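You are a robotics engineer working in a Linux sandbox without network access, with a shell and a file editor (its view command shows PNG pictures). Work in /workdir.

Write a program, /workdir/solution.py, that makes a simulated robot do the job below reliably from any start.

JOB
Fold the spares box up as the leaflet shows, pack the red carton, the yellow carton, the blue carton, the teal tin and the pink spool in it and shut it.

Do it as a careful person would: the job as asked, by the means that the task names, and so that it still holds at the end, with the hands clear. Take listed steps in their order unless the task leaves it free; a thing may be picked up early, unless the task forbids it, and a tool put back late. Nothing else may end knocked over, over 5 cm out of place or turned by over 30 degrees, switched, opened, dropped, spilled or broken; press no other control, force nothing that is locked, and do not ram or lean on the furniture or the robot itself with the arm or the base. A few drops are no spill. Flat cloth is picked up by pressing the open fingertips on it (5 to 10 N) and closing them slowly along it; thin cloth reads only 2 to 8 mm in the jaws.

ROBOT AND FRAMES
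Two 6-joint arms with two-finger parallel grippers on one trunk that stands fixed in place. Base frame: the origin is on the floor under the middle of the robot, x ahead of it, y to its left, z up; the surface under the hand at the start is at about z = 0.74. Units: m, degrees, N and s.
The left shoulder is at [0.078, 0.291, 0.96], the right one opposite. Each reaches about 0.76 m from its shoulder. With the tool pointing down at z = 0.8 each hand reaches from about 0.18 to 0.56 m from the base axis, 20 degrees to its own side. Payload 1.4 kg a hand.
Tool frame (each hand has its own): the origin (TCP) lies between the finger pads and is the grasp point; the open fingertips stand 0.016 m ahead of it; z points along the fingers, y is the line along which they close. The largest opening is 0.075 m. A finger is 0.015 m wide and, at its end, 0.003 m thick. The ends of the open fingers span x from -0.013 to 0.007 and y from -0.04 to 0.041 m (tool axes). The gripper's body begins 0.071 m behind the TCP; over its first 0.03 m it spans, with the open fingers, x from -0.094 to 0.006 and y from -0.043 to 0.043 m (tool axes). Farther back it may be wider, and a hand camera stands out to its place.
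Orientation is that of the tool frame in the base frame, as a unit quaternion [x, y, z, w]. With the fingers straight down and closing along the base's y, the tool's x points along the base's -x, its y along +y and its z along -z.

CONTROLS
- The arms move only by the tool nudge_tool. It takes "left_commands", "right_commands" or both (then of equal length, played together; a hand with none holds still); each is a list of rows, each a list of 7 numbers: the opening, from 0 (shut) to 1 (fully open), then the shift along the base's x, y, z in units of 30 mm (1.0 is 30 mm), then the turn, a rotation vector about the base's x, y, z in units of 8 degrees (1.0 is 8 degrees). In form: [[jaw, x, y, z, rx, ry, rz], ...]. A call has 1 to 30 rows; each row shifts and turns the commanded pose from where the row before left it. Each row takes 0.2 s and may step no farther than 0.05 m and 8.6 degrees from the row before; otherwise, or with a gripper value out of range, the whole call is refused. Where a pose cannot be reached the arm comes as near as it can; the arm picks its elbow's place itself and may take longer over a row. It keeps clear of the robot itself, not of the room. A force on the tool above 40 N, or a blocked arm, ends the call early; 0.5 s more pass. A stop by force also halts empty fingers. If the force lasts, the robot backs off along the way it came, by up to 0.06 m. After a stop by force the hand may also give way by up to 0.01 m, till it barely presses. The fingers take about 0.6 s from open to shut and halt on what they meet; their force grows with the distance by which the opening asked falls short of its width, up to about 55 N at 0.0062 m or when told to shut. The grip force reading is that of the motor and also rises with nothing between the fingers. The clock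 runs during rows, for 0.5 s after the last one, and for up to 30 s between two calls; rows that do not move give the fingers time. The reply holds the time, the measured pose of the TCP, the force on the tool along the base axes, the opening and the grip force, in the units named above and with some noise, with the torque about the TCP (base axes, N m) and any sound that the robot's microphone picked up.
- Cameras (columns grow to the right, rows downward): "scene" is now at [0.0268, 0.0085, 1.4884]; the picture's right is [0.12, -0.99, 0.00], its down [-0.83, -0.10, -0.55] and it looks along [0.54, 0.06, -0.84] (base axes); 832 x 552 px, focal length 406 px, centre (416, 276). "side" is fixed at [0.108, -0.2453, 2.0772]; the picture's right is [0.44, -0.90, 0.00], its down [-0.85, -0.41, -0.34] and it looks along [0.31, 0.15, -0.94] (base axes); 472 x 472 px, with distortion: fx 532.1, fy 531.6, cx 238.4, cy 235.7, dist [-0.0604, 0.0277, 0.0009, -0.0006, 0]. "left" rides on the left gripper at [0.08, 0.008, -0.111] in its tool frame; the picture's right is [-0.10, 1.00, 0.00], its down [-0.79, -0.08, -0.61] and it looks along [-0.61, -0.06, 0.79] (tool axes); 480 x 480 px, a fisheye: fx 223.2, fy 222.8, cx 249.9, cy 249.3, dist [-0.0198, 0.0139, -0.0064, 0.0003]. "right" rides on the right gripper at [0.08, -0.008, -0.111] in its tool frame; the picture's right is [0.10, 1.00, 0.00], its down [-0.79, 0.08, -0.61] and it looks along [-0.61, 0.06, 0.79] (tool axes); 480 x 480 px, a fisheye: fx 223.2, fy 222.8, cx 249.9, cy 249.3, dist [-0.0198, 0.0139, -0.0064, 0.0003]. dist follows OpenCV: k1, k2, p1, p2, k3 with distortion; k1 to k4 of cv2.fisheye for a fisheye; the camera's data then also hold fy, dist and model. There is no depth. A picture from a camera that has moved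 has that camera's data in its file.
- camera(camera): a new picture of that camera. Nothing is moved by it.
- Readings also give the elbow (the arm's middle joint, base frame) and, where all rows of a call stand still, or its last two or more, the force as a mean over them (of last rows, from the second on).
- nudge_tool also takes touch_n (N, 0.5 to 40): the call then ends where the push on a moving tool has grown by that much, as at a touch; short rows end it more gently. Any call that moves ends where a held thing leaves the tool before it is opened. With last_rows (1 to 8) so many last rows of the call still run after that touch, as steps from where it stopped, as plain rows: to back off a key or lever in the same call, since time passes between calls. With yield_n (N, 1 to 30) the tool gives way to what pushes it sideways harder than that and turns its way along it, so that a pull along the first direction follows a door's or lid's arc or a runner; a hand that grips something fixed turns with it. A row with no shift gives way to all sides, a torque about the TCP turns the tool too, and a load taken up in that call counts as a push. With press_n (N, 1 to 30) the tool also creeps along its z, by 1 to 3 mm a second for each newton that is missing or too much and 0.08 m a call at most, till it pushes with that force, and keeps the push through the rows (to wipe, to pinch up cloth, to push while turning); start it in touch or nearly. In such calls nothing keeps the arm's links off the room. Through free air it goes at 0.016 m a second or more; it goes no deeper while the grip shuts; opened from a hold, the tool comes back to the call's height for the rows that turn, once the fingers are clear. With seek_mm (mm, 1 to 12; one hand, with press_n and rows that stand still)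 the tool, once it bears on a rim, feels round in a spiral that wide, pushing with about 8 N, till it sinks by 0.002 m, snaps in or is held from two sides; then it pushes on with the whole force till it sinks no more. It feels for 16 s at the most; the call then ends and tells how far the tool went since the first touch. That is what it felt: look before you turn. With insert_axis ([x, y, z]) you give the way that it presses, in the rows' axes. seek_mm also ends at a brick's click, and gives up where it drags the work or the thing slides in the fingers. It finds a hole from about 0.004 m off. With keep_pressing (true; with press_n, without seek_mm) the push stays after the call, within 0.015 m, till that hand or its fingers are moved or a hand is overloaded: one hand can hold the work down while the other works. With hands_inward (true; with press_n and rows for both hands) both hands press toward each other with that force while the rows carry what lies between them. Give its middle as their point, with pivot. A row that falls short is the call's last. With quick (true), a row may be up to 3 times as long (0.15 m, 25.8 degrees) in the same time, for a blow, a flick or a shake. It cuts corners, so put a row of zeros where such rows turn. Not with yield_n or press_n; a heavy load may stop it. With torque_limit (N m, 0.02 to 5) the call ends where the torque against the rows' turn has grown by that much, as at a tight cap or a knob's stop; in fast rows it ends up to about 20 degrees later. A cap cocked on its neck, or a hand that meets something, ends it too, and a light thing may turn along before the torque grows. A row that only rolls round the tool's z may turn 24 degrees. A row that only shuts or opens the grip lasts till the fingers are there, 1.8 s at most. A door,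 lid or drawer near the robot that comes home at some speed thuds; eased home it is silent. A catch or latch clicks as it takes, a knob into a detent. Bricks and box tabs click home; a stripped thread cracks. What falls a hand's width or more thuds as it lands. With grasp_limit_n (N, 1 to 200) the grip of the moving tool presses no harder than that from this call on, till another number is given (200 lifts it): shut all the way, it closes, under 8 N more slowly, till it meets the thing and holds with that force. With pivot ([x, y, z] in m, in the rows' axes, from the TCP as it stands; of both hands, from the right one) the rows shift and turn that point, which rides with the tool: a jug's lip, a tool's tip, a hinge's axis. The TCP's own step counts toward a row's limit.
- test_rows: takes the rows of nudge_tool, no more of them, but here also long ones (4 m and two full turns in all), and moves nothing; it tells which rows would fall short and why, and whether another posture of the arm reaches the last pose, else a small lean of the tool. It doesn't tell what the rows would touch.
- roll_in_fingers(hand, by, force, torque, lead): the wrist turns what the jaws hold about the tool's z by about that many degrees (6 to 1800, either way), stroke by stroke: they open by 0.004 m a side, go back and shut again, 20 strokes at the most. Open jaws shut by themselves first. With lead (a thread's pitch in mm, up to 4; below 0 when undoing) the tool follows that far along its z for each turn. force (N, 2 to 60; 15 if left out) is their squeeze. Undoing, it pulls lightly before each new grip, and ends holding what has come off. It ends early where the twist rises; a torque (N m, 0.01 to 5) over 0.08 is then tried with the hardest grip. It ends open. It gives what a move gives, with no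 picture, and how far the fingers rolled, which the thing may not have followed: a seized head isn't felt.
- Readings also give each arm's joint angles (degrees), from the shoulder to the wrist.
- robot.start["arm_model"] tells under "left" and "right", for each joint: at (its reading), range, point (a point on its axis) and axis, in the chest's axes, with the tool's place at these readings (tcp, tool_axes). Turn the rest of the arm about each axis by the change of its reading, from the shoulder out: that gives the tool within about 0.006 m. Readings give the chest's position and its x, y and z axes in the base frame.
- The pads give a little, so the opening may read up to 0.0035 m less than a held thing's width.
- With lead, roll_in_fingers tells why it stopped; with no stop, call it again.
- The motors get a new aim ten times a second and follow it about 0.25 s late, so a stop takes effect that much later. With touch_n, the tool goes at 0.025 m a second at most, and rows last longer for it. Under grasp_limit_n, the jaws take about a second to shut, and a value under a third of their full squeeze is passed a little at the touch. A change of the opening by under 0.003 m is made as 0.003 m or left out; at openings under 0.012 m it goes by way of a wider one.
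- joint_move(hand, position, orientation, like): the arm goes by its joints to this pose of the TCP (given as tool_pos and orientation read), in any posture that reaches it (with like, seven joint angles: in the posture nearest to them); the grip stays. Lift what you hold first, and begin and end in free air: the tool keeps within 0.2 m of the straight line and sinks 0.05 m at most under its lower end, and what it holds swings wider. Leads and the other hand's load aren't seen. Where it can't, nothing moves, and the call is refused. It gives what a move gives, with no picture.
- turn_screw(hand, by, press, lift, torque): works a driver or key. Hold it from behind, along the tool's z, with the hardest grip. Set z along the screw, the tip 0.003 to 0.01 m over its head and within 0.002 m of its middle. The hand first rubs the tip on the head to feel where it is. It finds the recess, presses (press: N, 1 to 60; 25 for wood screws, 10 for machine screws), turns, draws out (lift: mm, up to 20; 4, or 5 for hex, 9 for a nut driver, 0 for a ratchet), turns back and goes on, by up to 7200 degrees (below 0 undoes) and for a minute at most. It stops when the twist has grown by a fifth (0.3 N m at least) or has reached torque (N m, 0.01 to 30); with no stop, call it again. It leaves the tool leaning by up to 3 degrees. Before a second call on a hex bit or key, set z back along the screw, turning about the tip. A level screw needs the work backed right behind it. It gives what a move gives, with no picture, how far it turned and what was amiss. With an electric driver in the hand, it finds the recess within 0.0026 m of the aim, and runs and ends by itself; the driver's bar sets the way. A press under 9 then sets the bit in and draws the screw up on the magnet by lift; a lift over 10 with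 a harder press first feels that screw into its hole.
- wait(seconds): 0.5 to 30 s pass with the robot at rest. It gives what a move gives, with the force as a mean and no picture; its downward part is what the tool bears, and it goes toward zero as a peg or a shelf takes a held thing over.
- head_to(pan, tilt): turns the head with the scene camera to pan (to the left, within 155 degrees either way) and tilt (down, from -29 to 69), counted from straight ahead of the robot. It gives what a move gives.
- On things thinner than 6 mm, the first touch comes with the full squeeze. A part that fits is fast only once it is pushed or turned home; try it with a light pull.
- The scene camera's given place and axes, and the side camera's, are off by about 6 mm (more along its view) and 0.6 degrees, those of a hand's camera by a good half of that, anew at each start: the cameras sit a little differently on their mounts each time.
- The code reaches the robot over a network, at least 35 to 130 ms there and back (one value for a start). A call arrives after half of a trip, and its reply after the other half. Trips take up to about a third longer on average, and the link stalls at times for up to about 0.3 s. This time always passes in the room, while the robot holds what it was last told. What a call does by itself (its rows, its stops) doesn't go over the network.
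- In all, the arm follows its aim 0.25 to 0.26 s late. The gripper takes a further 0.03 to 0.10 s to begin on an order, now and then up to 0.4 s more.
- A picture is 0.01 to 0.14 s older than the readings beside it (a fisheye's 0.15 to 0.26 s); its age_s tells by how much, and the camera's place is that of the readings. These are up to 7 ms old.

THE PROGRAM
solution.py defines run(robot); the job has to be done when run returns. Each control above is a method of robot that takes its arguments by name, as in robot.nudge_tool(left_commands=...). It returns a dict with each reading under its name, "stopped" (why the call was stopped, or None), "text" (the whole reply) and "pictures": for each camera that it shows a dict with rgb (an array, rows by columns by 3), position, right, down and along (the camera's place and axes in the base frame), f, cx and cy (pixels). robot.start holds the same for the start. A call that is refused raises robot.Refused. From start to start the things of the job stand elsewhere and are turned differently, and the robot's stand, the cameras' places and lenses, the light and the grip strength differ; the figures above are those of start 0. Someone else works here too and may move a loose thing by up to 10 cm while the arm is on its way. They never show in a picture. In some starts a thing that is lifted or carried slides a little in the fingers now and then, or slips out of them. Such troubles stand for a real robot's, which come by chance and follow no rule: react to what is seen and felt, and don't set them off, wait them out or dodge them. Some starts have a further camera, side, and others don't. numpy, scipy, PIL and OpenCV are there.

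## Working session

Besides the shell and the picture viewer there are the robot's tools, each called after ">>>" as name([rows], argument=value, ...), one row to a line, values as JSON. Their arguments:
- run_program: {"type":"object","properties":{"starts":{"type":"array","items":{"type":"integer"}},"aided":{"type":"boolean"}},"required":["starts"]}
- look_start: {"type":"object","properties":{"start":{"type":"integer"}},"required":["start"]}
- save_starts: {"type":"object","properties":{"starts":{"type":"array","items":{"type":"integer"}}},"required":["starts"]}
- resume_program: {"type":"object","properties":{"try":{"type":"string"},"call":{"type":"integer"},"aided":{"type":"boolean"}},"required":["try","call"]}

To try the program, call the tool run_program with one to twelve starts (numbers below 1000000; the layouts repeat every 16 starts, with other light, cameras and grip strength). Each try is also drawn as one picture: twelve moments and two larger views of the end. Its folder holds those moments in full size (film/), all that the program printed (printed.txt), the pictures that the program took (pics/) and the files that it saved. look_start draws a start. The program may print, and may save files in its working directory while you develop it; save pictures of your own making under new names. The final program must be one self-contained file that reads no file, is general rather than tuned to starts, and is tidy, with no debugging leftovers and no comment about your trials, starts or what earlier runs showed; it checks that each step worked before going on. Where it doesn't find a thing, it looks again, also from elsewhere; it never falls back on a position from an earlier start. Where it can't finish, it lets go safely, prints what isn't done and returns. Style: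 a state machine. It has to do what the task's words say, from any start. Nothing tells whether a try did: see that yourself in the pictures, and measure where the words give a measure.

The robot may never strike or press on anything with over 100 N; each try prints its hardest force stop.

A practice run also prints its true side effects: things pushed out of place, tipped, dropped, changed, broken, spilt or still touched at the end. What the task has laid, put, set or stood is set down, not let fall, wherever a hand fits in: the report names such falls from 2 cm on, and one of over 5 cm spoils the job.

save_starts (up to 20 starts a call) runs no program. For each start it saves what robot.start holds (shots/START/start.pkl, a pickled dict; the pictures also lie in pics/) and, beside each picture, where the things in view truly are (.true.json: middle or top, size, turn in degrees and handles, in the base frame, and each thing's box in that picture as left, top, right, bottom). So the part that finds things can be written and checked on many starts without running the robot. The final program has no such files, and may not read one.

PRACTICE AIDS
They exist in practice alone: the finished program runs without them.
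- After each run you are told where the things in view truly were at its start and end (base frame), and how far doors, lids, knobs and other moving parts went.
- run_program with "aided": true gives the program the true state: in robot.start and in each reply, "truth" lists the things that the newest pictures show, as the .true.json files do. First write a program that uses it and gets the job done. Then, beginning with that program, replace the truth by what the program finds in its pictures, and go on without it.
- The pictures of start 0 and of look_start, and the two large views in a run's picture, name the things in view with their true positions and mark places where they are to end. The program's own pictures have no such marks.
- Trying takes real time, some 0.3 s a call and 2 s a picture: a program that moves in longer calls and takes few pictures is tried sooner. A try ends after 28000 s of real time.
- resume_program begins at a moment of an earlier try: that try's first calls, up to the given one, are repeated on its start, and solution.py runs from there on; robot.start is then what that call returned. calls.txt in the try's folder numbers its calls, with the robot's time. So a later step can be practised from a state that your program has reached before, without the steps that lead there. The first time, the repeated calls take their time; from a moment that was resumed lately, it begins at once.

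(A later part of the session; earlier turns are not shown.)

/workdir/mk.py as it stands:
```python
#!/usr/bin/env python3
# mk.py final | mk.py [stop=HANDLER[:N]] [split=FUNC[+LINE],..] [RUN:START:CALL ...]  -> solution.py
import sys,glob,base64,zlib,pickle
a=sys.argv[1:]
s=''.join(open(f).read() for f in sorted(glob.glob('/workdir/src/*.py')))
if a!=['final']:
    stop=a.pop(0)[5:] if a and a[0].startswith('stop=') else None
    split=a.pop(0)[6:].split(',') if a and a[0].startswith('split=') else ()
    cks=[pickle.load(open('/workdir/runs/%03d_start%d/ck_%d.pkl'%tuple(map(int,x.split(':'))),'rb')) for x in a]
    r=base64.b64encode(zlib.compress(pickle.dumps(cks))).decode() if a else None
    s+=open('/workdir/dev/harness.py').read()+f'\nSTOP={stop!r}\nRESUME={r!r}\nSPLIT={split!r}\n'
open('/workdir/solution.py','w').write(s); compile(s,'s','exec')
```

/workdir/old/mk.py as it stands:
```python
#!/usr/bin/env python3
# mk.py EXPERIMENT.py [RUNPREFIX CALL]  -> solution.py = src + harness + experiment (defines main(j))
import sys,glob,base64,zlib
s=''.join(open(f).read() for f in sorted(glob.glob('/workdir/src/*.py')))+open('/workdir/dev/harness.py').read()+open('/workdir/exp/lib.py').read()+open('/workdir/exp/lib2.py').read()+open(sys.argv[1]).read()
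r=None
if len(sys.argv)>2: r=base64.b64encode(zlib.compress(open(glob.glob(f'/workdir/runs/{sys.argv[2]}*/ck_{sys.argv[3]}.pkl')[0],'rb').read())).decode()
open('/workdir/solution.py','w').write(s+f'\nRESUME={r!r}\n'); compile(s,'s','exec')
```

```bash
cd /workdir; ls runs | tail -5; wc -l src/*
```

```text
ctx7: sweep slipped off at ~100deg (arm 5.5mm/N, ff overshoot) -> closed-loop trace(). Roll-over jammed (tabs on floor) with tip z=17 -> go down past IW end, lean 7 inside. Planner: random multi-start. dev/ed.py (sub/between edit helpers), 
Run 071 (11,3,2,13): sides+ears OK on all 4; roll-over failed on 3 of 4; 13 got to wings (recover loop 'fell short').
101_start59
101_start60
101_start61
101_start62
101_start63
   103 src/a_geometry.py
   125 src/b_model.py
    50 src/c_picture.py
   206 src/d_fit.py
   106 src/d_spares.py
   195 src/e_arm.py
   151 src/f_rig.py
   113 src/g_watch.py
   183 src/h_plan.py
   278 src/i_moves.py
   336 src/j_tray.py
   252 src/k_lid.py
   109 src/l_pack.py
   201 src/m_machine.py
  2408 total
```

View /tmp/a.png

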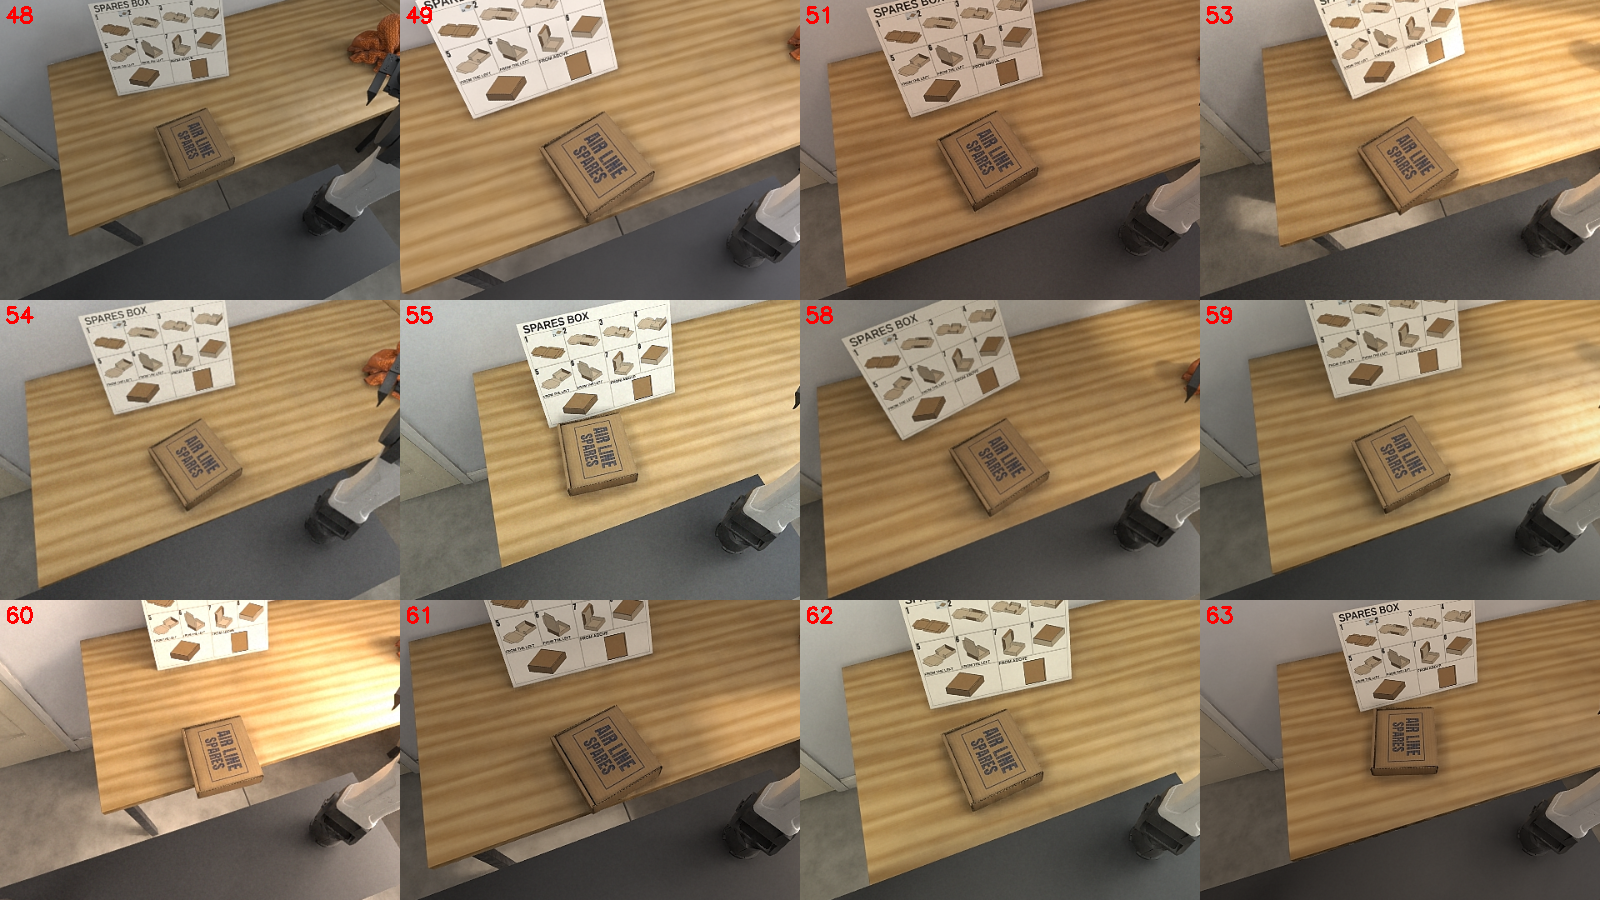

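```bash
cd /workdir; ./sm 101 | grep -o "^[0-9]*:\|<<[^>]*>>" | tr '\n' ' ' ; echo; cat src/l_pack.py
```

```text
48: 49: 51: <<the red carton isn't where it was seen close_look<..t was seen close_look<pack_spare>> <<the yellow carton doesn't go down into its place p..o down into its place pack_spare>> 53: 54: 55: 58: <<the blue carton isn't where it was seen close_look..t was seen close_look<pack_spare>> 59: <<the red carton isn't where it was seen close_look<..t was seen close_look<pack_spare>> 60: <<the teal tin isn't where it was seen close_look<pa..t was seen close_look<pack_spare>> 61: 62: <<the red carton isn't where it was seen close_look<..t was seen close_look<pack_spare>> <<stopped in row 4 (left hand): the held thing left ..d one play<move<go<go<pack_spare>> <<the red carton isn't where it was seen close_look<..t was seen close_look<pack_spare>> 63: 
# ---------------------------------------------------------------- packing

CARRY_HEIGHT, GENTLE_GRIP = 88.0, 10


class Packer(Lid):
    """Puts the spares into the tray with the left hand."""

    def __init__(self, robot):
        super().__init__(robot)
        self.picked_at = None
        self.dispute = None, None  # the head's and the hand's sighting of a spare, when they last differed

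    def is_inside(self, name):
        seen = self.spares[name]
        u, v, z = apply(inverse(self.box) @ seen.frame, SPARES[name].corners(seen.size)).T
        return np.abs(u).max() < 93 and -84 < v.min() and v.max() < 75 and z.max() < 45

    def search_spare(self, name):
        """Looks for a spare with the hand's camera from several places."""
        for u, v in ((0, 60), (0, 250), (120, 180), (-120, 180)):
            self.look_out(u, v)
            seen = find_spare(name, *self.view("left"), apply(self.box, (u, v, 0)), 220)
            if seen:
                self.spares[name] = seen
                break
        self.park("left")
        if name not in self.spares:
            raise Trouble(f"the {name} is nowhere to be seen")

    def spare_goals(self, name, quarter, lean, cant, play, swing, put_swing):
        """Where the hand takes a spare, where it passes with it, and where it sets it down; and the width held."""
        seen, spare = self.spares[name], SPARES[name]
        local = inverse(self.box) @ seen.frame
        reach = bearing(local[:3, 3] - apply(inverse(self.box), self.arms["left"].base))
        lengthwise = quarter % 180 > 0
        width, put_yaw = seen.size[1 - lengthwise], 90 * lengthwise - 90 + put_swing * spare.round
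        yaw = reach + (swing if spare.round else wrap(bearing(local[:3, 0]) + quarter - reach))
        on_floor = within(PANELS["floor"].corners, local[:2, 3])
        height = 4 + 26 * abs(sin(cant))
        pick = Goal(local[:3, 3] + Z * (height + CARD * on_floor), stance(yaw, lean) @ turn(X * cant), min(width + play, OPEN))
        put = Goal(spare.slot + (0, -3 * lengthwise, height - 0.5), stance(put_yaw, lean), width + 8)
        between = Goal((pick.place + put.place) / 2, stance((yaw + put_yaw) / 2, lean), width)
        return [pick, *(goal.but(Z * (CARRY_HEIGHT - goal.place[2])) for goal in (pick, between, put)), put], width

    def pack_spare(self, name):
        def make(quarter, *values):
            goals, _ = self.spare_goals(name, quarter, *values)
            return {"left": [*goals, goals[-2].but((6, -6, 0))], "toll": 3 * (quarter % 180 > 0)}
        disputed = self.spares[name].agrees(self.dispute[0], 5)
        if disputed:  # it hasn't moved, so glare or shade has misled one of the cameras
            self.spares[name] = max(filter(None, self.dispute), key=lambda seen: seen.match)
        quarters = [(0,)] if SPARES[name].round else [(0,), (90,), (180,), (270,)]
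        values = self.arrange(make, [(15, 14), (0, 6), (20, 5), (0, 50), (20, 40)], quarters, [name])
        (pick, *_), _ = self.spare_goals(name, *values)
        self.travel("left", pick)
        self.confirm("left")
        self.go("left", pick.but(Z * (self.spares[name].size[2] + 14)), speed=70, rest=2)
        self.close_look(name, disputed)
        (pick, *way, put), width = self.spare_goals(name, *values)
        pick = pick.but(self.settle("left", pick.but(Z * (self.spares[name].size[2] + 4))))
        self.go("left", pick, speed=50, rest=1)
        if self.off("left", pick)[2] > 8:
            raise Trouble(f"the fingers don't get round the {name}")
        self.go("left", pick.but(opening=0), rest=4, grasp_limit_n=GENTLE_GRIP)
        self.check_hold(name, width)
        self.picked_at, self.rig.carrying = pick.moved(self.box), True
        self.go("left", *(goal.but(opening=0) for goal in way), speed=90)
        if np.linalg.norm(self.off("left", way[-1])[:2]) > 8:
            raise Trouble(f"the {name} has met something on its way")
        shift = self.settle("left", way[-1].but(opening=0))
        self.check_hold(name, width)
        self.go("left", put.but(shift, opening=0), speed=50, rest=1)
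        self.check_hold(name, width)
        if self.off("left", put)[2] > 7:
            raise Trouble(f"the {name} doesn't go down into its place")
        self.rig.carrying = False
        self.go("left", put.but(shift), rest=2)
        self.go("left", way[-1].but(shift), speed=80)
        self.packed.append(name)
        self.review("left")

    def close_look(self, name, disputed):
        """Checks with the hand's camera that a spare is still in its place, and centres it between the fingers."""
        before = self.spares[name]
        seen = find_spare(name, *self.view("left"), before.frame[:3, 3], 110)
        if not before.agrees(seen, 15):
            if not disputed:
                self.dispute = before, seen
                raise Trouble(f"the {name} isn't where it was seen")
        elif seen.match > 0.45:
            *shift, yaw = before.way_to(seen)
            across = unit((inverse(before.frame) @ self.arms["left"].tool)[:2, 1])
            self.spares[name] = Sighting(slid(before.frame, *across * (across @ shift), yaw), before.size)

    def check_hold(self, name, width):
        if abs(self.arms["left"].width + 1.5 - width) > 6:
            raise Trouble(f"the {name} isn't in the hand")

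    def put_back(self):
        """Sets a spare that is still in the hand down where it was taken."""
        self.rig.carrying = False
        if self.arms["left"].width > 12:
            here, pick = self.here("left"), self.picked_at.moved(inverse(self.box))
            way = [goal.but(Z * (CARRY_HEIGHT - goal.place[2])) for goal in (here, pick)] + [pick]
            self.go("left", *(goal.but(opening=0) for goal in way), speed=60, rest=1)
            self.go("left", pick, rest=2)
```

```bash
cd /workdir && grep -n "go down into" runs/101_start51/log.txt | cut -c1-120; n=$(grep -n "go down into" runs/101_start51/log.txt | head -1 | cut -d: -f1); sed -n "$((n-42)),$((n+3))p" runs/101_start51/log.txt | cut -c1-210
```

```text
511:# TROUBLE the yellow carton doesn't go down into its place pack_spare
@ 603 pack t=1481
    spare 174  red carton [-216 169] 0.57 h22 err[-2 -1 0]
    spare 174  yellow carton [-133 221] 0.52 h22 err[-3 -1 2]
    spare 174  blue carton [24 206] 0.62 h22 err[-2 0 0]
    spare 174  teal tin [-154 303] 0.56 h22 err[0 1 0]
    spare 174  pink spool [-68 286] 0.54 h16 err[-1 0 0]
    plan  pack_spare red carton 0.5/0 [180 29 0 20 0 20] at [449 -107 -13]  0s
= pack_spare red carton 0.5/0 [180 29 0 20 0 20] at [449 -107 -13]  
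    607 look 74 197 0.94 d[0 0 0] err[7 -3 0]  0s
    608 pack_spare+12 L[-216 168 40] off[-1 0 -2] F[1 0 0] w63.9 g0 
    spare 177 hand red carton [-219 185] 0.30 h22 err[-6 15 0]
    610 settle+4 L[-215 168 30] off[-2 1 -1] F[1 0 -1] w63.9 g0 
    611 settle+4 L[-213 167 31] off[-2 1 -1] F[-1 0 0] w63.9 g0 
    612 pack_spare+16 L[-213 167 5] off[-3 0 0] F[-1 2 6] w63.9 g0 
    613 pack_spare+19 L[-213 167 5] off[-2 0 0] F[-1 0 4] w43.7 g13 
    615 pack_spare+22 L[0 33 88] off[-4 3 -6] F[7 -2 -2] w43.7 g13 BW=24
    616 settle+4 L[0 33 88] off[-4 2 -6] F[0 -1 0] w43.7 g13 
    617 settle+4 L[3 31 93] off[-4 3 -7] F[-2 0 -1] w43.7 g13 
    618 settle+4 L[4 30 94] off[-4 3 -7] F[-1 1 -1] w43.7 g13 
    619 pack_spare+27 L[4 30 13] off[-4 2 -5] F[0 1 0] w43.7 g12 
    620 pack_spare+32 L[4 30 13] off[-3 1 -3] F[-1 0 1] w51.5 g0 
    621 pack_spare+33 L[4 30 94] off[-2 1 -7] F[-1 0 0] w51.5 g0 
    624 look 75 222 0.90 d[1 0 0] err[8 -4 0]  0s
@ 624 pack t=1522
    spare 180  red carton [0 37] 0.66 h22 err[-1 1 1]
    spare 180  yellow carton [-133 221] 0.53 h22 err[-3 -1 -1]
    spare 180  blue carton [24 207] 0.62 h22 err[-2 1 0]
    spare 180  teal tin [-155 303] 0.56 h22 err[-1 1 0]
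    spare 180  pink spool [-67 286] 0.54 h16 err[-1 0 0]
    plan  pack_spare yellow carton 1.8/2 [180 8 6 20 1 21] at [449 -108 -13] {'lthings': 2} 0s
= pack_spare yellow carton 1.8/2 [180 8 6 20 1 21] at [449 -108 -13] {'lthings': 2} 
    628 look 76 157 0.84 d[0 0 0] err[8 -4 0]  0s
    629 pack_spare+12 L[-133 221 43] off[-1 0 0] F[0 0 0] w59.1 g0 BW=30
    spare 183 hand yellow carton [-134 224] 0.53 h22 err[-4 2 -4]
    631 settle+4 L[-133 221 33] off[-2 0 -2] F[0 0 0] w59.1 g0 
    632 settle+4 L[-131 221 34] off[-2 -1 -1] F[-1 1 1] w59.1 g0 
    633 pack_spare+16 L[-131 221 8] off[-1 -1 -1] F[-1 0 1] w59.1 g0 
    634 pack_spare+19 L[-131 221 8] off[-2 0 -2] F[1 0 0] w42.3 g6 
    635 pack_spare+22 L[-59 33 88] off[-2 1 -5] F[-1 0 -1] w40.0 g7 BW=24
    636 settle+4 L[-59 33 88] off[-2 1 -5] F[-1 0 -1] w40.0 g7 
    637 settle+4 L[-57 32 92] off[-2 0 -4] F[-1 1 -1] w40.0 g8 
    638 pack_spare+27 L[-57 32 13] off[-2 1 8] F[-1 1 3] w40.0 g7 
# TROUBLE the yellow carton doesn't go down into its place pack_spare
@ 638 recover t=1548
    640 put_back+6 L[-131 221 8] off[-1 0 9] F[-2 1 5] w40.0 g7 BW=30
    641 put_back+7 L[-131 221 8] off[0 0 -2] F[0 -1 1] w60.0 g0 
```

```bash
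cd /workdir && cat src/a_geometry.py src/b_model.py src/c_picture.py src/d_fit.py src/d_spares.py
```

```text
"""Folds the spares box, packs the five spares in it and shuts it.

Lengths are in millimetres and angles in degrees, except where the robot is addressed.
Box frame: origin on the table under the middle of the box's floor, u (x) toward the far side,
v (y) toward the front wall, z up.
"""
import re
from collections import Counter
from contextlib import suppress
from enum import Enum
from itertools import product

import cv2
import numpy as np
from numpy.lib.stride_tricks import sliding_window_view
from scipy import ndimage
from scipy.optimize import least_squares
from scipy.spatial.transform import Rotation

X, Y, Z = np.eye(3)
TABLE_Z = 740.0


# ---------------------------------------------------------------- geometry

def vec(*values):
    return np.array(values, float)


def unit(v):
    v = np.asarray(v, float)
    return v / (np.linalg.norm(v, axis=-1, keepdims=True) + 1e-12)


def sin(degrees):
    return np.sin(np.radians(degrees))


def cos(degrees):
    return np.cos(np.radians(degrees))


def wrap(degrees, period=360.0):
    return (degrees + period / 2) % period - period / 2


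def acos(value):
    return np.degrees(np.arccos(np.clip(value, -1, 1)))


def atan(rise, run):
    return np.degrees(np.arctan2(rise, run))


def bearing(v):
    return atan(v[..., 1], v[..., 0])


def turn(rotvec):
    """Rotation matrix of a rotation vector in degrees."""
    return cv2.Rodrigues(np.radians(np.asarray(rotvec, float)))[0]


def rotvec(matrix):
    return Rotation.from_matrix(matrix[:3, :3]).as_rotvec(degrees=True)


def spin(axis, degrees):
    """Rotation matrices about one axis, for any number of angles."""
    cross, degrees = np.cross(np.eye(3), axis), np.asarray(degrees, float)[..., None, None]
    return np.eye(3) + sin(degrees) * cross + (1 - cos(degrees)) * (cross @ cross)


def pose(rotation=np.eye(3), position=(0, 0, 0)):
    result = np.zeros(np.broadcast_shapes(np.shape(rotation)[:-2], np.shape(position)[:-1]) + (4, 4))
    result[..., :3, :3], result[..., :3, 3], result[..., 3, 3] = rotation, position, 1
    return result


def inverse(frame):
    return pose(frame[:3, :3].T, -frame[:3, :3].T @ frame[:3, 3])


def apply(frame, points):
    """Moves points by a frame, or a list of points by each of many frames."""
    shift = frame[:3, 3] if frame.ndim == 2 else frame[..., None, :3, 3]
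    return np.asarray(points, float) @ np.swapaxes(frame[..., :3, :3], -1, -2) + shift


def about(point, rotation, shift=(0, 0, 0)):
    """The motion that turns about a point by a rotation vector and then shifts."""
    matrix = turn(rotation)
    return pose(matrix, np.asarray(point) - matrix @ point + shift)


def within(polygon, points, margin=0.0):
    """Which plane points lie in a convex polygon, or less than margin outside it."""
    sides = np.roll(polygon, -1, axis=0) - polygon
    normals = unit(sides[:, ::-1] * [1, -1])
    normals *= np.sign(((polygon - polygon.mean(0)) * normals).sum(1))[:, None]
    return (points @ normals.T - (polygon * normals).sum(1)).max(-1) < margin


# ---------------------------------------------------------------- the blank

CARD = 3.0


class Panel:
    """A rigid piece of the blank, given as it lies flat; it reaches out from its crease."""

    def __init__(self, parent, hinge, outward, corners, kinds):
        self.parent = parent
        self.hinge = vec(*hinge, CARD / 2)
        self.outward = vec(*outward, 0)
        self.axis = np.cross(self.outward, Z)
        self.corners = np.array(corners, float)
        self.outline = np.c_[self.corners, np.full(len(corners), CARD / 2)]
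        self.kinds = kinds  # a letter for each side: c its own crease, e cut edge, - neither


def strip(parent, v0, v1, half0, half1, kinds):
    corners = [(-half0, v0), (half0, v0), (half1, v1), (-half1, v1)]
    return Panel(parent, (0, v0), (0, np.sign(v1 - v0)), corners, kinds)


def cut_blank():
    panels = {
        "floor": strip(None, -91.5, 91.5, 101.5, 101.5, "----"),
        "front": strip("floor", 91.5, 140.5, 103, 103, "ce-e"),
        "top": strip("front", 140.5, 147.5, 99, 99, "c---"),
        "inner": strip("top", 147.5, 195, 98, 98, "ceee"),
        "back": strip("floor", -91.5, -140.6, 103, 103, "ce-e"),
        "lid": strip("back", -140.6, -313.5, 97, 97, "c---"),
        "flap": strip("lid", -313.5, -353, 93, 80, "ceee"),
    }
    for name, s in (("near", -1), ("far", 1)):
        def mirrored(*corners):
            return [(s * u, v) for u, v in corners]
        panels[name + " side"] = Panel(
            "floor", (s * 101.5, 0), (s, 0), mirrored((101.5, -88.5), (101.5, 88.5), (150.4, 88.5), (150.4, -88.5)), "c-e-")
        panels[name + " front ear"] = Panel(
            name + " side", (0, 88.5), (0, 1),
            mirrored((104.5, 88.5), (148.7, 88.5), (148.7, 128), (139, 148), (104.5, 148)), "ceeee")
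        panels[name + " back ear"] = Panel(
            name + " side", (0, -88.5), (0, -1),
            mirrored((104.5, -88.5), (148.7, -88.5), (148.7, -125), (138, -143.7), (104.5, -143.7)), "ceeee")
        panels[name + " wing"] = Panel(
            "lid", (s * 97, 0), (s, 0),
            mirrored((97, -305), (97, -145), (111, -149), (122, -162), (137, -189), (137, -290)), "c-eeee")
    return panels


PANELS = cut_blank()
NAMES = list(PANELS)


def panel_frames(angles):
    """For each panel the motion from where it lies flat to where the crease angles put it."""
    frames = {}
    for name, panel in PANELS.items():
        if panel.parent is None:
            frames[name] = np.eye(4)
        elif angles.get(name, 0):
            frames[name] = frames[panel.parent] @ about(panel.hinge, panel.axis * angles[name])
        else:
            frames[name] = frames[panel.parent]
    return frames


class Solid:
    """The blank at some crease angles, each panel as the space behind eight planes: its sides, then its faces."""
    # what a surface's brightness and yellowness are made of: mean and spread of each feature's share in either
    LOOKS = np.array([
        (0, 0.2, 0, 0.06),  # normal along u
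        (0, 0.2, 0, 0.06),  # normal along v
        (0.3, 0.12, -0.05, 0.04),  # normal upward
        (0.03, 0.12, 0.08, 0.06),  # table
        (-0.16, 0.15, 0.03, 0.03),  # outer face
        (-0.26, 0.13, 0.04, 0.06),  # cut rim
        (-0.06, 0.05, 0.01, 0.02),  # crease line
        (-0.24, 0.17, 0.05, 0.02),  # slot
        (-0.12, 0.12, 0, 0.04),  # narrow nook
        (-0.1, 0.2, 0, 0.03),  # wide nook
    ])

    def __init__(self, angles):
        self.frames = np.array(list(panel_frames(angles).values()))
        self.backs = np.linalg.inv(self.frames)
        planes = SIDES.copy()
        planes[:, 0, 3] -= [min(abs(angles.get(name, 0)) / 90, 1) for name in NAMES]
        self.planes = np.float32(np.swapaxes(planes @ self.backs, 0, 1))

    def heights(self, points):
        return self.planes[..., :3] @ np.float32(points).T + self.planes[..., 3:]

    def cast(self, eye, rays):
        """How far rays from the eye go, and the features of the surfaces that they meet."""
        slopes = self.planes[..., :3] @ np.float32(rays).T + np.float32(1e-9)
        crossings = -self.heights(eye[None]) / slopes
        entries = np.where(slopes < 0, crossings, 0)
        entry = entries.max(0)
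        entry[entry > np.where(slopes > 0, crossings, np.inf).min(0)] = np.inf
        panel, to_table = entry.argmin(0), eye[2] / np.maximum(-rays[:, 2], 0.05)
        side = entries[:, panel, np.arange(len(rays))].argmax(0)
        card, depth = entry.min(0) < to_table, np.minimum(entry.min(0), to_table)
        points = eye + rays * depth[:, None]
        normals = np.where(card[:, None], self.planes[side, panel, :3], Z)
        flat = np.einsum("nij,nj->ni", self.backs[panel], np.c_[points, np.ones(len(rays))])
        inset = -np.einsum("nij,nj->ni", SIDES[panel], flat)
        line = np.exp(-0.5 * (np.where(CREASED[panel], inset, 99).min(1) / 1.5) ** 2) * card * (side == 7)
        slot = card & (panel == 0) & (np.abs(np.abs(flat[:, 0]) - 56) < 19) & (np.abs(flat[:, 1] - 85.3) < 2)
        nooks = [1 - np.clip(self.heights(points + size * normals).max(0).min(0) / size, 0, 1) for size in (4, 20)]
        return depth, np.column_stack([normals, ~card, card & (side == 6), card & CUT[panel, side], line, slot, *nooks])


def bounding_planes(panel):
    along = np.roll(panel.outline, -1, axis=0) - panel.outline
    normals = unit(np.cross(along, Z))
    normals *= np.sign(((panel.outline - panel.outline.mean(0)) * normals).sum(1))[:, None]
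    sides = np.c_[normals, -(panel.outline * normals).sum(1)]
    return np.vstack([sides, [(0, 0, 1, -99)] * (6 - len(sides)) + [(0, 0, -1, 0), (0, 0, 1, -CARD)]])


SIDES = np.array([bounding_planes(panel) for panel in PANELS.values()])
CUT, CREASED = (np.array([[kind in kinds for kind in panel.kinds.ljust(8)] for panel in PANELS.values()]) for kinds in ("e", "c-"))


# ---------------------------------------------------------------- pictures

class Picture:
    """A camera's picture with its lens and its pose as the robot reads it."""

    def __init__(self, data):
        self.rgb = np.ascontiguousarray(data["rgb"])
        axes = np.array([data["right"], data["down"], data["along"]], float).T
        self.pose = pose(Rotation.from_matrix(axes).as_matrix(), 1000 * np.asarray(data["position"], float))
        self.focal = vec(data["f"], data.get("fy", data["f"]))
        self.centre = vec(data["cx"], data["cy"]) - 0.5
        self.fisheye = data.get("model") == "fisheye"
        self.dist = np.asarray(data.get("dist", np.zeros(5)), float)
        red, green, blue = np.moveaxis(np.log(self.rgb.astype(np.float32) + 4), 2, 0)
        self.open = np.pad(np.ones_like(red[4:-4, 4:-4]), 4)
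        # brightness, yellowness and redness; light and shade add to the first alone
        self.tones = np.dstack([(red + green + blue) / 3, (red + green) / 2 - blue, red - green])

    def pixels(self, points):
        """Where points given in the camera's own frame show."""
        x, y, z = np.moveaxis(points, -1, 0)
        k = self.dist
        if self.fisheye:
            radius = np.hypot(x, y) + 1e-9
            angle = np.arctan2(radius, z)
            gain = angle * np.polyval([k[3], k[2], k[1], k[0], 1], np.minimum(angle, 1.5) ** 2) / radius
            u, v = x * gain, y * gain
        else:
            a, b = x / np.maximum(z, 1), y / np.maximum(z, 1)
            r2 = a * a + b * b
            gain = np.polyval([k[4], k[1], k[0], 1], r2)
            u = a * gain + 2 * k[2] * a * b + k[3] * (r2 + 2 * a * a)
            v = b * gain + 2 * k[3] * a * b + k[2] * (r2 + 2 * b * b)
        return np.stack([u, v], -1) * self.focal + self.centre

    def hide(self, centres, radii):
        """Leaves out what lies behind some balls, which are given in the camera's frame."""
        for (column, row), radius in zip(self.pixels(centres), self.focal[0] * radii / np.maximum(centres[:, 2], 100)):
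            cv2.circle(self.open, (int(column), int(row)), int(radius), 0, -1)

    def shows(self, pixels):
        inside = self.sample(pixels, self.open) > 0.5
        return inside & (np.linalg.norm(pixels - self.centre, axis=-1) < 236) if self.fisheye else inside

    def sample(self, pixels, image=None):
        grid = pixels.astype(np.float32).reshape(pixels.shape[0], -1, 2)
        values = cv2.remap(self.tones if image is None else image, grid, None, cv2.INTER_LINEAR)
        return values.reshape(pixels.shape[:-1] + values.shape[2:])


# ---------------------------------------------------------------- fitting the blank's lines to a picture

class Strokes:
    """The creases and cut edges of the flat blank, in short pieces."""

    def __init__(self):
        lines = [(0, "o", vec(s * 37, 85, CARD), vec(s * 75, 85, CARD)) for s in (-1, 1)]
        for index, panel in enumerate(PANELS.values()):
            lines += [(index, *line) for line in zip(panel.kinds, panel.outline, np.roll(panel.outline, -1, axis=0))]
        rows = []
        for index, kind, a, b in lines:
            a, b = a + 3 * unit(b - a), b - 3 * unit(b - a)
            count = max(1, round(np.linalg.norm(b - a) / 19)) * (kind != "-")
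            rows += [(index, kind, a + (b - a) * (i + 0.5) / count, (b - a) / count / 2) for i in range(count)]
        self.panel, self.kind, self.middle, self.half = map(np.array, zip(*rows))

    def placed(self, angles, index):
        """Middles and half lengths of some strokes at the given crease angles."""
        frames = np.array(list(panel_frames(angles).values()))[self.panel[index]]
        middle, half = (np.einsum("nij,nj->ni", frames[:, :3, :3], v[index]) for v in (self.middle, self.half))
        return middle + frames[:, :3, 3], half


STROKES = Strokes()


class Evidence:
    """For each visible stroke and each offset across it, how much the picture there looks as the stroke should."""
    STEP, BLUR = 0.5, 0.9
    WINDOW = np.arange(-6.25, 6.3, STEP)
    GRAIN, DRIFT = (0.012, 0.007), (0.013, 0.005)  # noise of a profile's steps in either tone: each alone, and together

    def __init__(self, picture, camera, angles, reach, panels):
        self.picture = picture
        eye, view = camera[:3, 3], inverse(camera)

        def show(points):
            return picture.pixels(apply(view, points))
        index = np.flatnonzero(np.isin(STROKES.panel, [NAMES.index(name) for name in panels]))
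        middle, half = STROKES.placed(angles, index)
        solid, along = Solid(angles), show(middle + half) - show(middle - half)
        aside = unit(np.cross(half, middle - eye))
        depths = solid.cast(eye, unit(np.vstack([middle + 2.5 * aside, middle - 2.5 * aside]) - eye))[0].reshape(2, -1)
        keep = depths.max(0) > np.linalg.norm(middle - eye, axis=1) - 9
        keep &= picture.shows(show(middle)) & (np.linalg.norm(along, axis=1) > 3)
        self.index, self.offsets = index[keep], np.arange(-reach, reach + 0.1, self.STEP)
        middle, half, aside = middle[keep], half[keep], aside[keep]
        self.centre, self.across = show(middle), unit(along[keep, ::-1] * [1, -1])
        self.weights = self.lonesomeness(np.linalg.norm(along[keep], axis=1))
        self.scores = self.clear = np.zeros((0, len(self.offsets)), bool)
        if keep.any():
            aside /= ((show(middle + aside) - self.centre) * self.across).sum(1)[:, None]
            rays = unit(middle[:, None] + aside[:, None] * self.WINDOW[:, None] - eye)
            self.features = solid.cast(eye, rays.reshape(-1, 3))[1].reshape(*rays.shape[:2], -1)
            line = show(middle[:, None] + half[:, None] * np.linspace(-0.9, 0.9, 12)[:, None])
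            span = np.arange(self.WINDOW[0] - reach, self.WINDOW[-1] + reach + 0.1, self.STEP)
            grid = line[:, :, None] + self.across[:, None, None] * span[:, None]
            self.rate(picture.sample(grid), picture.shows(grid))

    def lonesomeness(self, lengths):
        """Each stroke's share of the line that it shows on; strokes that fall together count as one."""
        apart = self.centre - self.centre[:, None]
        across, along = ((apart * way[:, None]).sum(2) for way in (self.across, self.across[:, ::-1] * [1, -1]))
        overlap = np.maximum(1 - 2 * np.abs(along) / np.add.outer(lengths, lengths), 0) * (self.across @ self.across.T) ** 2
        return 1 / (overlap * np.exp(-0.5 * (across / 3.5) ** 2)).sum(1)

    def rate(self, tones, shown):
        """Scores the odds that a profile's steps come from the expected surfaces rather than from plain card or table."""
        warm = tones[..., 1] + tones[..., 2]
        brown = shown & (np.abs(warm - np.percentile(warm[:, :, warm.shape[2] // 2], 65)) < 0.35)
        self.clear = sliding_window_view(brown.mean(1), len(self.WINDOW), axis=1)[..., 4:-4].min(2) > 0.7
        self.steps = np.diff(sliding_window_view(tones.mean(1), len(self.WINDOW), axis=1)[..., 2:-2:2])
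        basis = np.diff(ndimage.gaussian_filter1d(self.features, self.BLUR / self.STEP, axis=1, mode="nearest")[:, 2:-2:2], axis=1)
        count, odds = basis.shape[1], 0
        apart = np.subtract.outer(np.arange(count), np.arange(count))
        for tone in (0, 1):
            mean, spread = Solid.LOOKS.T[2 * tone:2 * tone + 2]
            plain = self.GRAIN[tone] ** 2 * np.eye(count) + self.DRIFT[tone] ** 2 * np.exp(-(apart / 4) ** 2)
            expected = basis @ mean
            cover = plain + (basis * spread ** 2) @ basis.swapaxes(1, 2) + np.eye(count) * (0.5 * expected[:, None]) ** 2
            odds += likelihood(self.steps[:, :, tone] - expected[:, None], cover) - likelihood(self.steps[:, :, tone], plain[None])
        self.scores = np.tanh(np.logaddexp(odds, -1.5) / 10) * self.clear

    def shifts(self, camera, angles):
        """How far across themselves the strokes move in the picture with another pose."""
        middle = STROKES.placed(angles, self.index)[0]
        return ((self.picture.pixels(apply(inverse(camera), middle)) - self.centre) * self.across).sum(1)


def likelihood(values, cover, freedom=5):
    """Log density of a heavy-tailed distribution, but for a constant."""
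    square = ((values @ np.linalg.inv(cover)) * values).sum(-1)
    return -0.5 * (np.linalg.slogdet(cover)[1][:, None] + (freedom + values.shape[-1]) * np.log1p(square / freedom))


class Fit:
    """Finds the parameters at which the blank's lines best lie on those of some pictures.

    model(x) gives the cameras' poses in the box frame and the crease angles; spread is how far
    each parameter is expected to lie from zero.
    """

    def __init__(self, pictures, model, spread, panels=NAMES, passes=((45, 1.0), (20, 0.4), (5, 0))):
        self.pictures, self.model, self.spread, self.panels = pictures, model, np.asarray(spread, float), panels
        self.x = np.zeros(len(spread))
        self.random = np.random.default_rng(0)
        self.matched, self.share, self.merit = 0, 0.0, -np.inf
        for reach, breadth in passes:
            if not self.linearise(reach):
                break
            if breadth:
                self.search(breadth)
            else:
                self.polish()
        self.cameras, self.angles = model(self.x)

    def linearise(self, reach):
        cameras, angles = self.model(self.x)
        self.evidence = [Evidence(p, c, angles, reach, self.panels) for p, c in zip(self.pictures, cameras)]
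        self.scores = np.vstack([e.scores for e in self.evidence])
        self.offsets, self.weights = self.evidence[0].offsets, np.concatenate([e.weights for e in self.evidence])
        columns = []
        for step in np.diag(self.spread * 0.01):
            cameras, angles = self.model(self.x + step)
            columns.append(np.concatenate([e.shifts(c, angles) for e, c in zip(self.evidence, cameras)]) / 0.01)
        self.slopes = np.array(columns).T
        return len(self.scores) >= 3

    def search(self, breadth):
        """Cross-entropy search, with the scores blurred as far as the candidates still scatter; then along single lines."""
        now = self.x / self.spread
        mean, cover = np.zeros(len(now)), np.eye(len(now)) * breadth ** 2
        rows = np.arange(len(self.scores))
        widths = vec(0.7, 1.5, 3, 6)
        blurred = np.array([ndimage.gaussian_filter1d(ndimage.maximum_filter1d(
            self.scores, 1 + 2 * int(w), axis=1), w / Evidence.STEP * 0.6, axis=1) for w in widths])

        def ranked(tries, scores):
            columns = np.clip((tries @ self.slopes.T - self.offsets[0]) / Evidence.STEP + 0.5, 0, len(self.offsets) - 1)
            return tries[np.argsort(0.25 * ((tries + now) ** 2).sum(1) - scores[rows, columns.astype(int)] @ self.weights)]
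        for _ in range(14 * (len(now) > 1)):
            tries = self.random.multivariate_normal(mean, cover, 1200, method="cholesky")
            level = np.abs(np.log((tries[:99] @ self.slopes.T).std(0)[:, None] * 0.35 / widths + 1e-9)).argmin(1)
            best = ranked(tries, blurred[level, rows])[:60]
            mean, cover = best.mean(0), 0.75 * np.cov(best.T) + 0.25 * cover
        loose = np.linalg.inv(self.slopes.T @ self.slopes + np.eye(len(now)))
        for line in [*np.eye(len(now)), *unit(loose), *np.eye(len(now))]:
            mean = ranked(mean + np.linspace(-3, 3, 101)[:, None] * line, blurred[0])[0]
        self.x = (now + mean) * self.spread

    def polish(self):
        """Robust least squares on the nearest peaks."""
        now, step = self.x / self.spread, np.zeros(len(self.x))
        scores = np.maximum(self.scores, 1e-3)
        for width in (2.0, 1.5, 1.0, 1.0):
            shifts = self.slopes @ step
            top = (scores * np.exp(-0.5 * ((self.offsets - shifts[:, None]) / (2 * width)) ** 2)).argmax(1)
            near = scores * (np.abs(self.offsets - self.offsets[top, None]) < 1.6)
            peaks, strength = near ** 6 @ self.offsets / (near ** 6).sum(1), near.max(1)
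            weight = strength / (1 + ((peaks - shifts) / width) ** 2) ** 2
            normal = (self.slopes.T * weight) @ self.slopes / 0.7 ** 2 + np.eye(len(now))
            step = np.linalg.solve(normal, self.slopes.T @ (weight * peaks) / 0.7 ** 2 - now)
        self.x = (now + step) * self.spread
        hits = (np.abs(peaks - self.slopes @ step) < 1.5) & (strength > 0.15)
        clear = np.concatenate([e.clear[:, len(self.offsets) // 2] for e in self.evidence]) | hits
        self.matched, self.share = int(hits.sum()), hits.sum() / max(1, clear.sum())
        found = np.where(np.abs(self.offsets - (self.slopes @ step)[:, None]) < 0.8, self.scores, -0.2).max(1)
        self.merit = (found - 0.2 * clear) @ self.weights - 0.1 * ((now + step) ** 2).sum()


def top_view(picture, camera, height, origin, size, pitch):
    """The picture's tones on a level plane, rows along x and columns along y, and where they are known."""
    x, y = np.mgrid[:size[0], :size[1]] * pitch + np.reshape(origin, (2, 1, 1))
    points = apply(inverse(camera), np.dstack([x, y, np.full(x.shape, height)]))
    pixels = picture.pixels(points)
    return picture.sample(pixels), picture.shows(pixels) & (picture.fisheye | (points[..., 2] > 1))


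def find_blank(picture):
    """A rough pose of the flat blank, from the pattern of its creases in the scene camera's picture."""
    origin, pitch, size = vec(-100, -900), 2.0, (540, 900)
    tones, known = top_view(picture, picture.pose, TABLE_Z + CARD, origin, size, pitch)
    warm = cv2.GaussianBlur(tones[..., 1] + tones[..., 2], (0, 0), 1.5)
    even = ndimage.minimum_filter(known, 9) & (ndimage.morphological_gradient(warm, 7) < 0.15)
    xx, xy, yy = (ndimage.gaussian_filter(tones[..., 0], 1.1, order=order, truncate=6) for order in ((2, 0), (1, 1), (0, 2)))
    middles, halves = (v[STROKES.kind == "c", :2] for v in (STROKES.middle, STROKES.half))
    best = (-np.inf, None)
    for yaw in np.arange(-60, 60, 1.0):
        plane = turn(Z * yaw)[:2, :2]
        total = 0
        for k in (0, 1):
            along, (a, b) = plane[:, k], plane[:, 1 - k]
            stroke = np.zeros((21, 21), np.uint8)
            cv2.line(stroke, *(tuple(np.int32(160 + 150 * s * along[::-1])) for s in (-1, 1)), 255, 1, cv2.LINE_AA, 4)
            ridge = np.clip(a * a * xx + 2 * a * b * xy + b * b * yy, -0.02, 0.02) * even
            ridge = np.maximum(cv2.filter2D(ridge.astype(np.float32), -1, stroke / stroke.sum()), 0) ** 2
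            ridge = cv2.GaussianBlur(ridge, (0, 0), 1.0) - cv2.GaussianBlur(ridge, (0, 0), 4.0)
            ridge = np.pad(ridge, 180)
            for i, j in np.int32(180.5 + middles[np.abs(halves[:, k]) > 1] @ plane.T / pitch):
                total = total + ridge[i:i + size[0], j:j + size[1]]
        if total.max() > best[0]:
            cell = np.unravel_index(total.argmax(), size)
            best = (total.max(), pose(turn(Z * yaw), (*(origin + pitch * np.array(cell)), TABLE_Z)))
    return best[1]


# ---------------------------------------------------------------- the spares and the table

class Spare:
    """A thing to be packed: its size, its hue as against the wood's, and its slot on the box's floor."""

    def __init__(self, size, hue, slot):
        self.size, self.hue, self.slot = vec(*size), vec(*hue), vec(*slot, CARD)
        self.round = size[0] == size[1]

    def corners(self, size):
        """Corners in its own frame, whose origin is the middle of its foot and whose x runs along it."""
        around = np.arange(0, 360, 15) if self.round else np.arange(45, 360, 90)
        ring = np.c_[cos(around), sin(around)] / cos(around[0]) * size[:2] / 2
        return np.array([(*point, z) for point in ring for z in (0, size[2])])


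SPARES = {
    "red carton": Spare((66, 44, 22), (0.2, 0.75), (0, 33)),
    "yellow carton": Spare((52, 40, 22), (0.62, 0.02), (-59, 33)),
    "blue carton": Spare((62, 42, 22), (-1.2, -0.6), (60, 33)),
    "teal tin": Spare((42, 42, 22), (-0.69, -0.82), (-42, -42)),
    "pink spool": Spare((54, 54, 16), (-0.38, 0.2), (36, -42)),
}
GREY = vec(-0.45, -0.22)


class Sighting:
    """Where a spare lies, its size as it lies, and how well it matched the picture (0 to 1)."""

    def __init__(self, frame, size, match=1.0):
        self.frame, self.size, self.match = frame, size, match

    def way_to(self, other):
        """The shift along and across the spare, and the turn, that lead to another sighting."""
        motion = inverse(self.frame) @ other.frame
        return vec(*motion[:2, 3], wrap(bearing(motion[:3, 0]), 180))

    def agrees(self, other, tolerance):
        return other is not None and np.abs(self.way_to(other)).max() < tolerance


def wood_hue(tones):
    warm = tones[:, 1] + tones[:, 2]
    return np.median(tones[warm > np.percentile(warm, 88) - 0.25], axis=0)[1:]


def find_spare(name, picture, camera, around, radius):
    """Matches a spare's outline and label to the largest patch of its colour near a place; None if nothing matches."""
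    spare, eye = SPARES[name], camera[:3, 3]
    length, width, height = spare.size
    level = TABLE_Z + height
    tones, known = top_view(picture, camera, level, np.asarray(around)[:2] - radius, [radius] * 2, 2)
    if known.mean() < 0.2:
        return None
    hues = wood_hue(tones[known]) + [spare.hue, 0 * GREY, GREY, *(other.hue for other in SPARES.values())]

    def kinds(view):
        return np.linalg.norm(view[..., None, 1:] - hues, axis=-1).argmin(-1)
    density = ndimage.gaussian_filter(1.0 * known * (kinds(tones) == 0), 9, mode="constant")
    centre = np.asarray(around)[:2] - radius + 2 * np.array(np.unravel_index(density.argmax(), density.shape))
    kind = kinds(top_view(picture, camera, level, centre - 100, (201, 201), 1)[0])
    body, label = (np.float32(np.take(worth, kind, mode="clip")) for worth in ((1, -0.4, 0, 0), (0.3, -0.3, 0.8, 0.4)))

    def stencil(size, yaw, corners):
        rays = apply(pose(turn(Z * yaw), (*centre, TABLE_Z)), spare.corners(size)[corners]) - eye
        outline = (eye + rays * (level - eye[2]) / np.minimum(rays[:, 2:], -1))[:, :2] - centre + 75
        return cv2.fillConvexPoly(np.zeros((151, 151), np.float32), cv2.convexHull(np.int32(16 * outline[:, ::-1])), 1, shift=4)
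    found = []
    for size in [spare.size] + [vec(length, height, width), vec(width, height, length)] * (not spare.round):
        for yaw in [0] if spare.round else range(0, 180, 3):
            whole, lying = stencil(size, yaw, slice(None)), size[2] == height
            band = stencil(size * (1, 0.4, 1), yaw, slice(1, None, 2)) * np.float32(lying and not spare.round)
            score = cv2.matchTemplate(body, whole - band, cv2.TM_CCORR) + cv2.matchTemplate(label, band, cv2.TM_CCORR)
            shift = np.array(np.unravel_index(cv2.GaussianBlur(score, (0, 0), 1.5).argmax(), score.shape)) - 25
            frame = pose(turn(Z * yaw), (*(centre + shift), TABLE_Z))
            found.append((score.max() * (1 if lying else 0.85), Sighting(frame, size, score.max() / whole.sum())))
    best = max(found, key=lambda pair: pair[0])[1]
    return best if best.match > 0.2 else None


class Table:
    """The part of the table that the box may use, and how far each place is from the leaflet, which leans back."""
    ORIGIN, PITCH, SIZE, LEAN = vec(40, -800), 4.0, (236, 340), 25

    def __init__(self, picture, camera, box):
        tones, known = top_view(picture, camera, TABLE_Z, self.ORIGIN, self.SIZE, self.PITCH)
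        places = self.ORIGIN + self.PITCH * np.dstack(np.indices(self.SIZE))
        ahead, aside = np.moveaxis(places - box[:2, 3], -1, 0)
        warm = cv2.GaussianBlur(tones[..., 1] + tones[..., 2], (0, 0), 1)
        strange = warm < wood_hue(tones[known & (np.abs(ahead) < 180) & (np.abs(aside) < 350)]).sum() + 0.55 * GREY.sum()
        strange = ndimage.binary_opening(strange & known, np.ones((3, 3)))
        self.edge = np.median(np.where(strange & (ahead < 0), places[..., 0], self.ORIGIN[0]).max(0)[np.abs(aside[0]) < 150])
        off_table = (strange[np.abs(ahead[:, 0]) < 150].mean(0) > 0.7) & (aside[0] > 250)
        self.right, self.left = box[1, 3] - 170, places[0, off_table, 1].min(initial=places[0, -1, 1])
        labels, _ = ndimage.label(strange & (ahead > 120) & (np.abs(aside) < 340))
        standing = (labels > 0) & (np.bincount(labels.ravel())[labels] * self.PITCH ** 2 > 12000)
        standing[-1] = True
        self.distance = self.PITCH * (ndimage.distance_transform_edt(~standing) - ndimage.distance_transform_edt(standing))
        self.distance = ndimage.gaussian_filter(self.distance, 1.5)

    def gap(self, points):
        cells = np.moveaxis((points[..., :2] - self.ORIGIN) / self.PITCH, -1, 0)
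        level = ndimage.map_coordinates(self.distance, cells, order=1, mode="nearest")
        return level * cos(self.LEAN) + (points[..., 2] - TABLE_Z) * sin(self.LEAN)
```

```bash
cd /workdir && ./mk.py final && wc solution.py && python3 -m pyflakes solution.py 2>&1 | head; grep -n "open(\|truth\|pickle\|imwrite\|print(" solution.py; python3 -c "import solution; print(solution.run)"; rm -rf src_101; cp -r src src_101; cp solution.py final_101.py
```

```text
  2408  14614 123257 solution.py
python3.13: No module named pyflakes
2254:                print(f"Trouble while {state.purpose}: {trouble}")
2257:            print("The box is folded, packed and shut.")
2404:        print("Not done:", ", ".join(state.purpose for state in states[states.index(first):states.index(State.RECOVER)]))
<function run at 0x7f52f835dd00>
```

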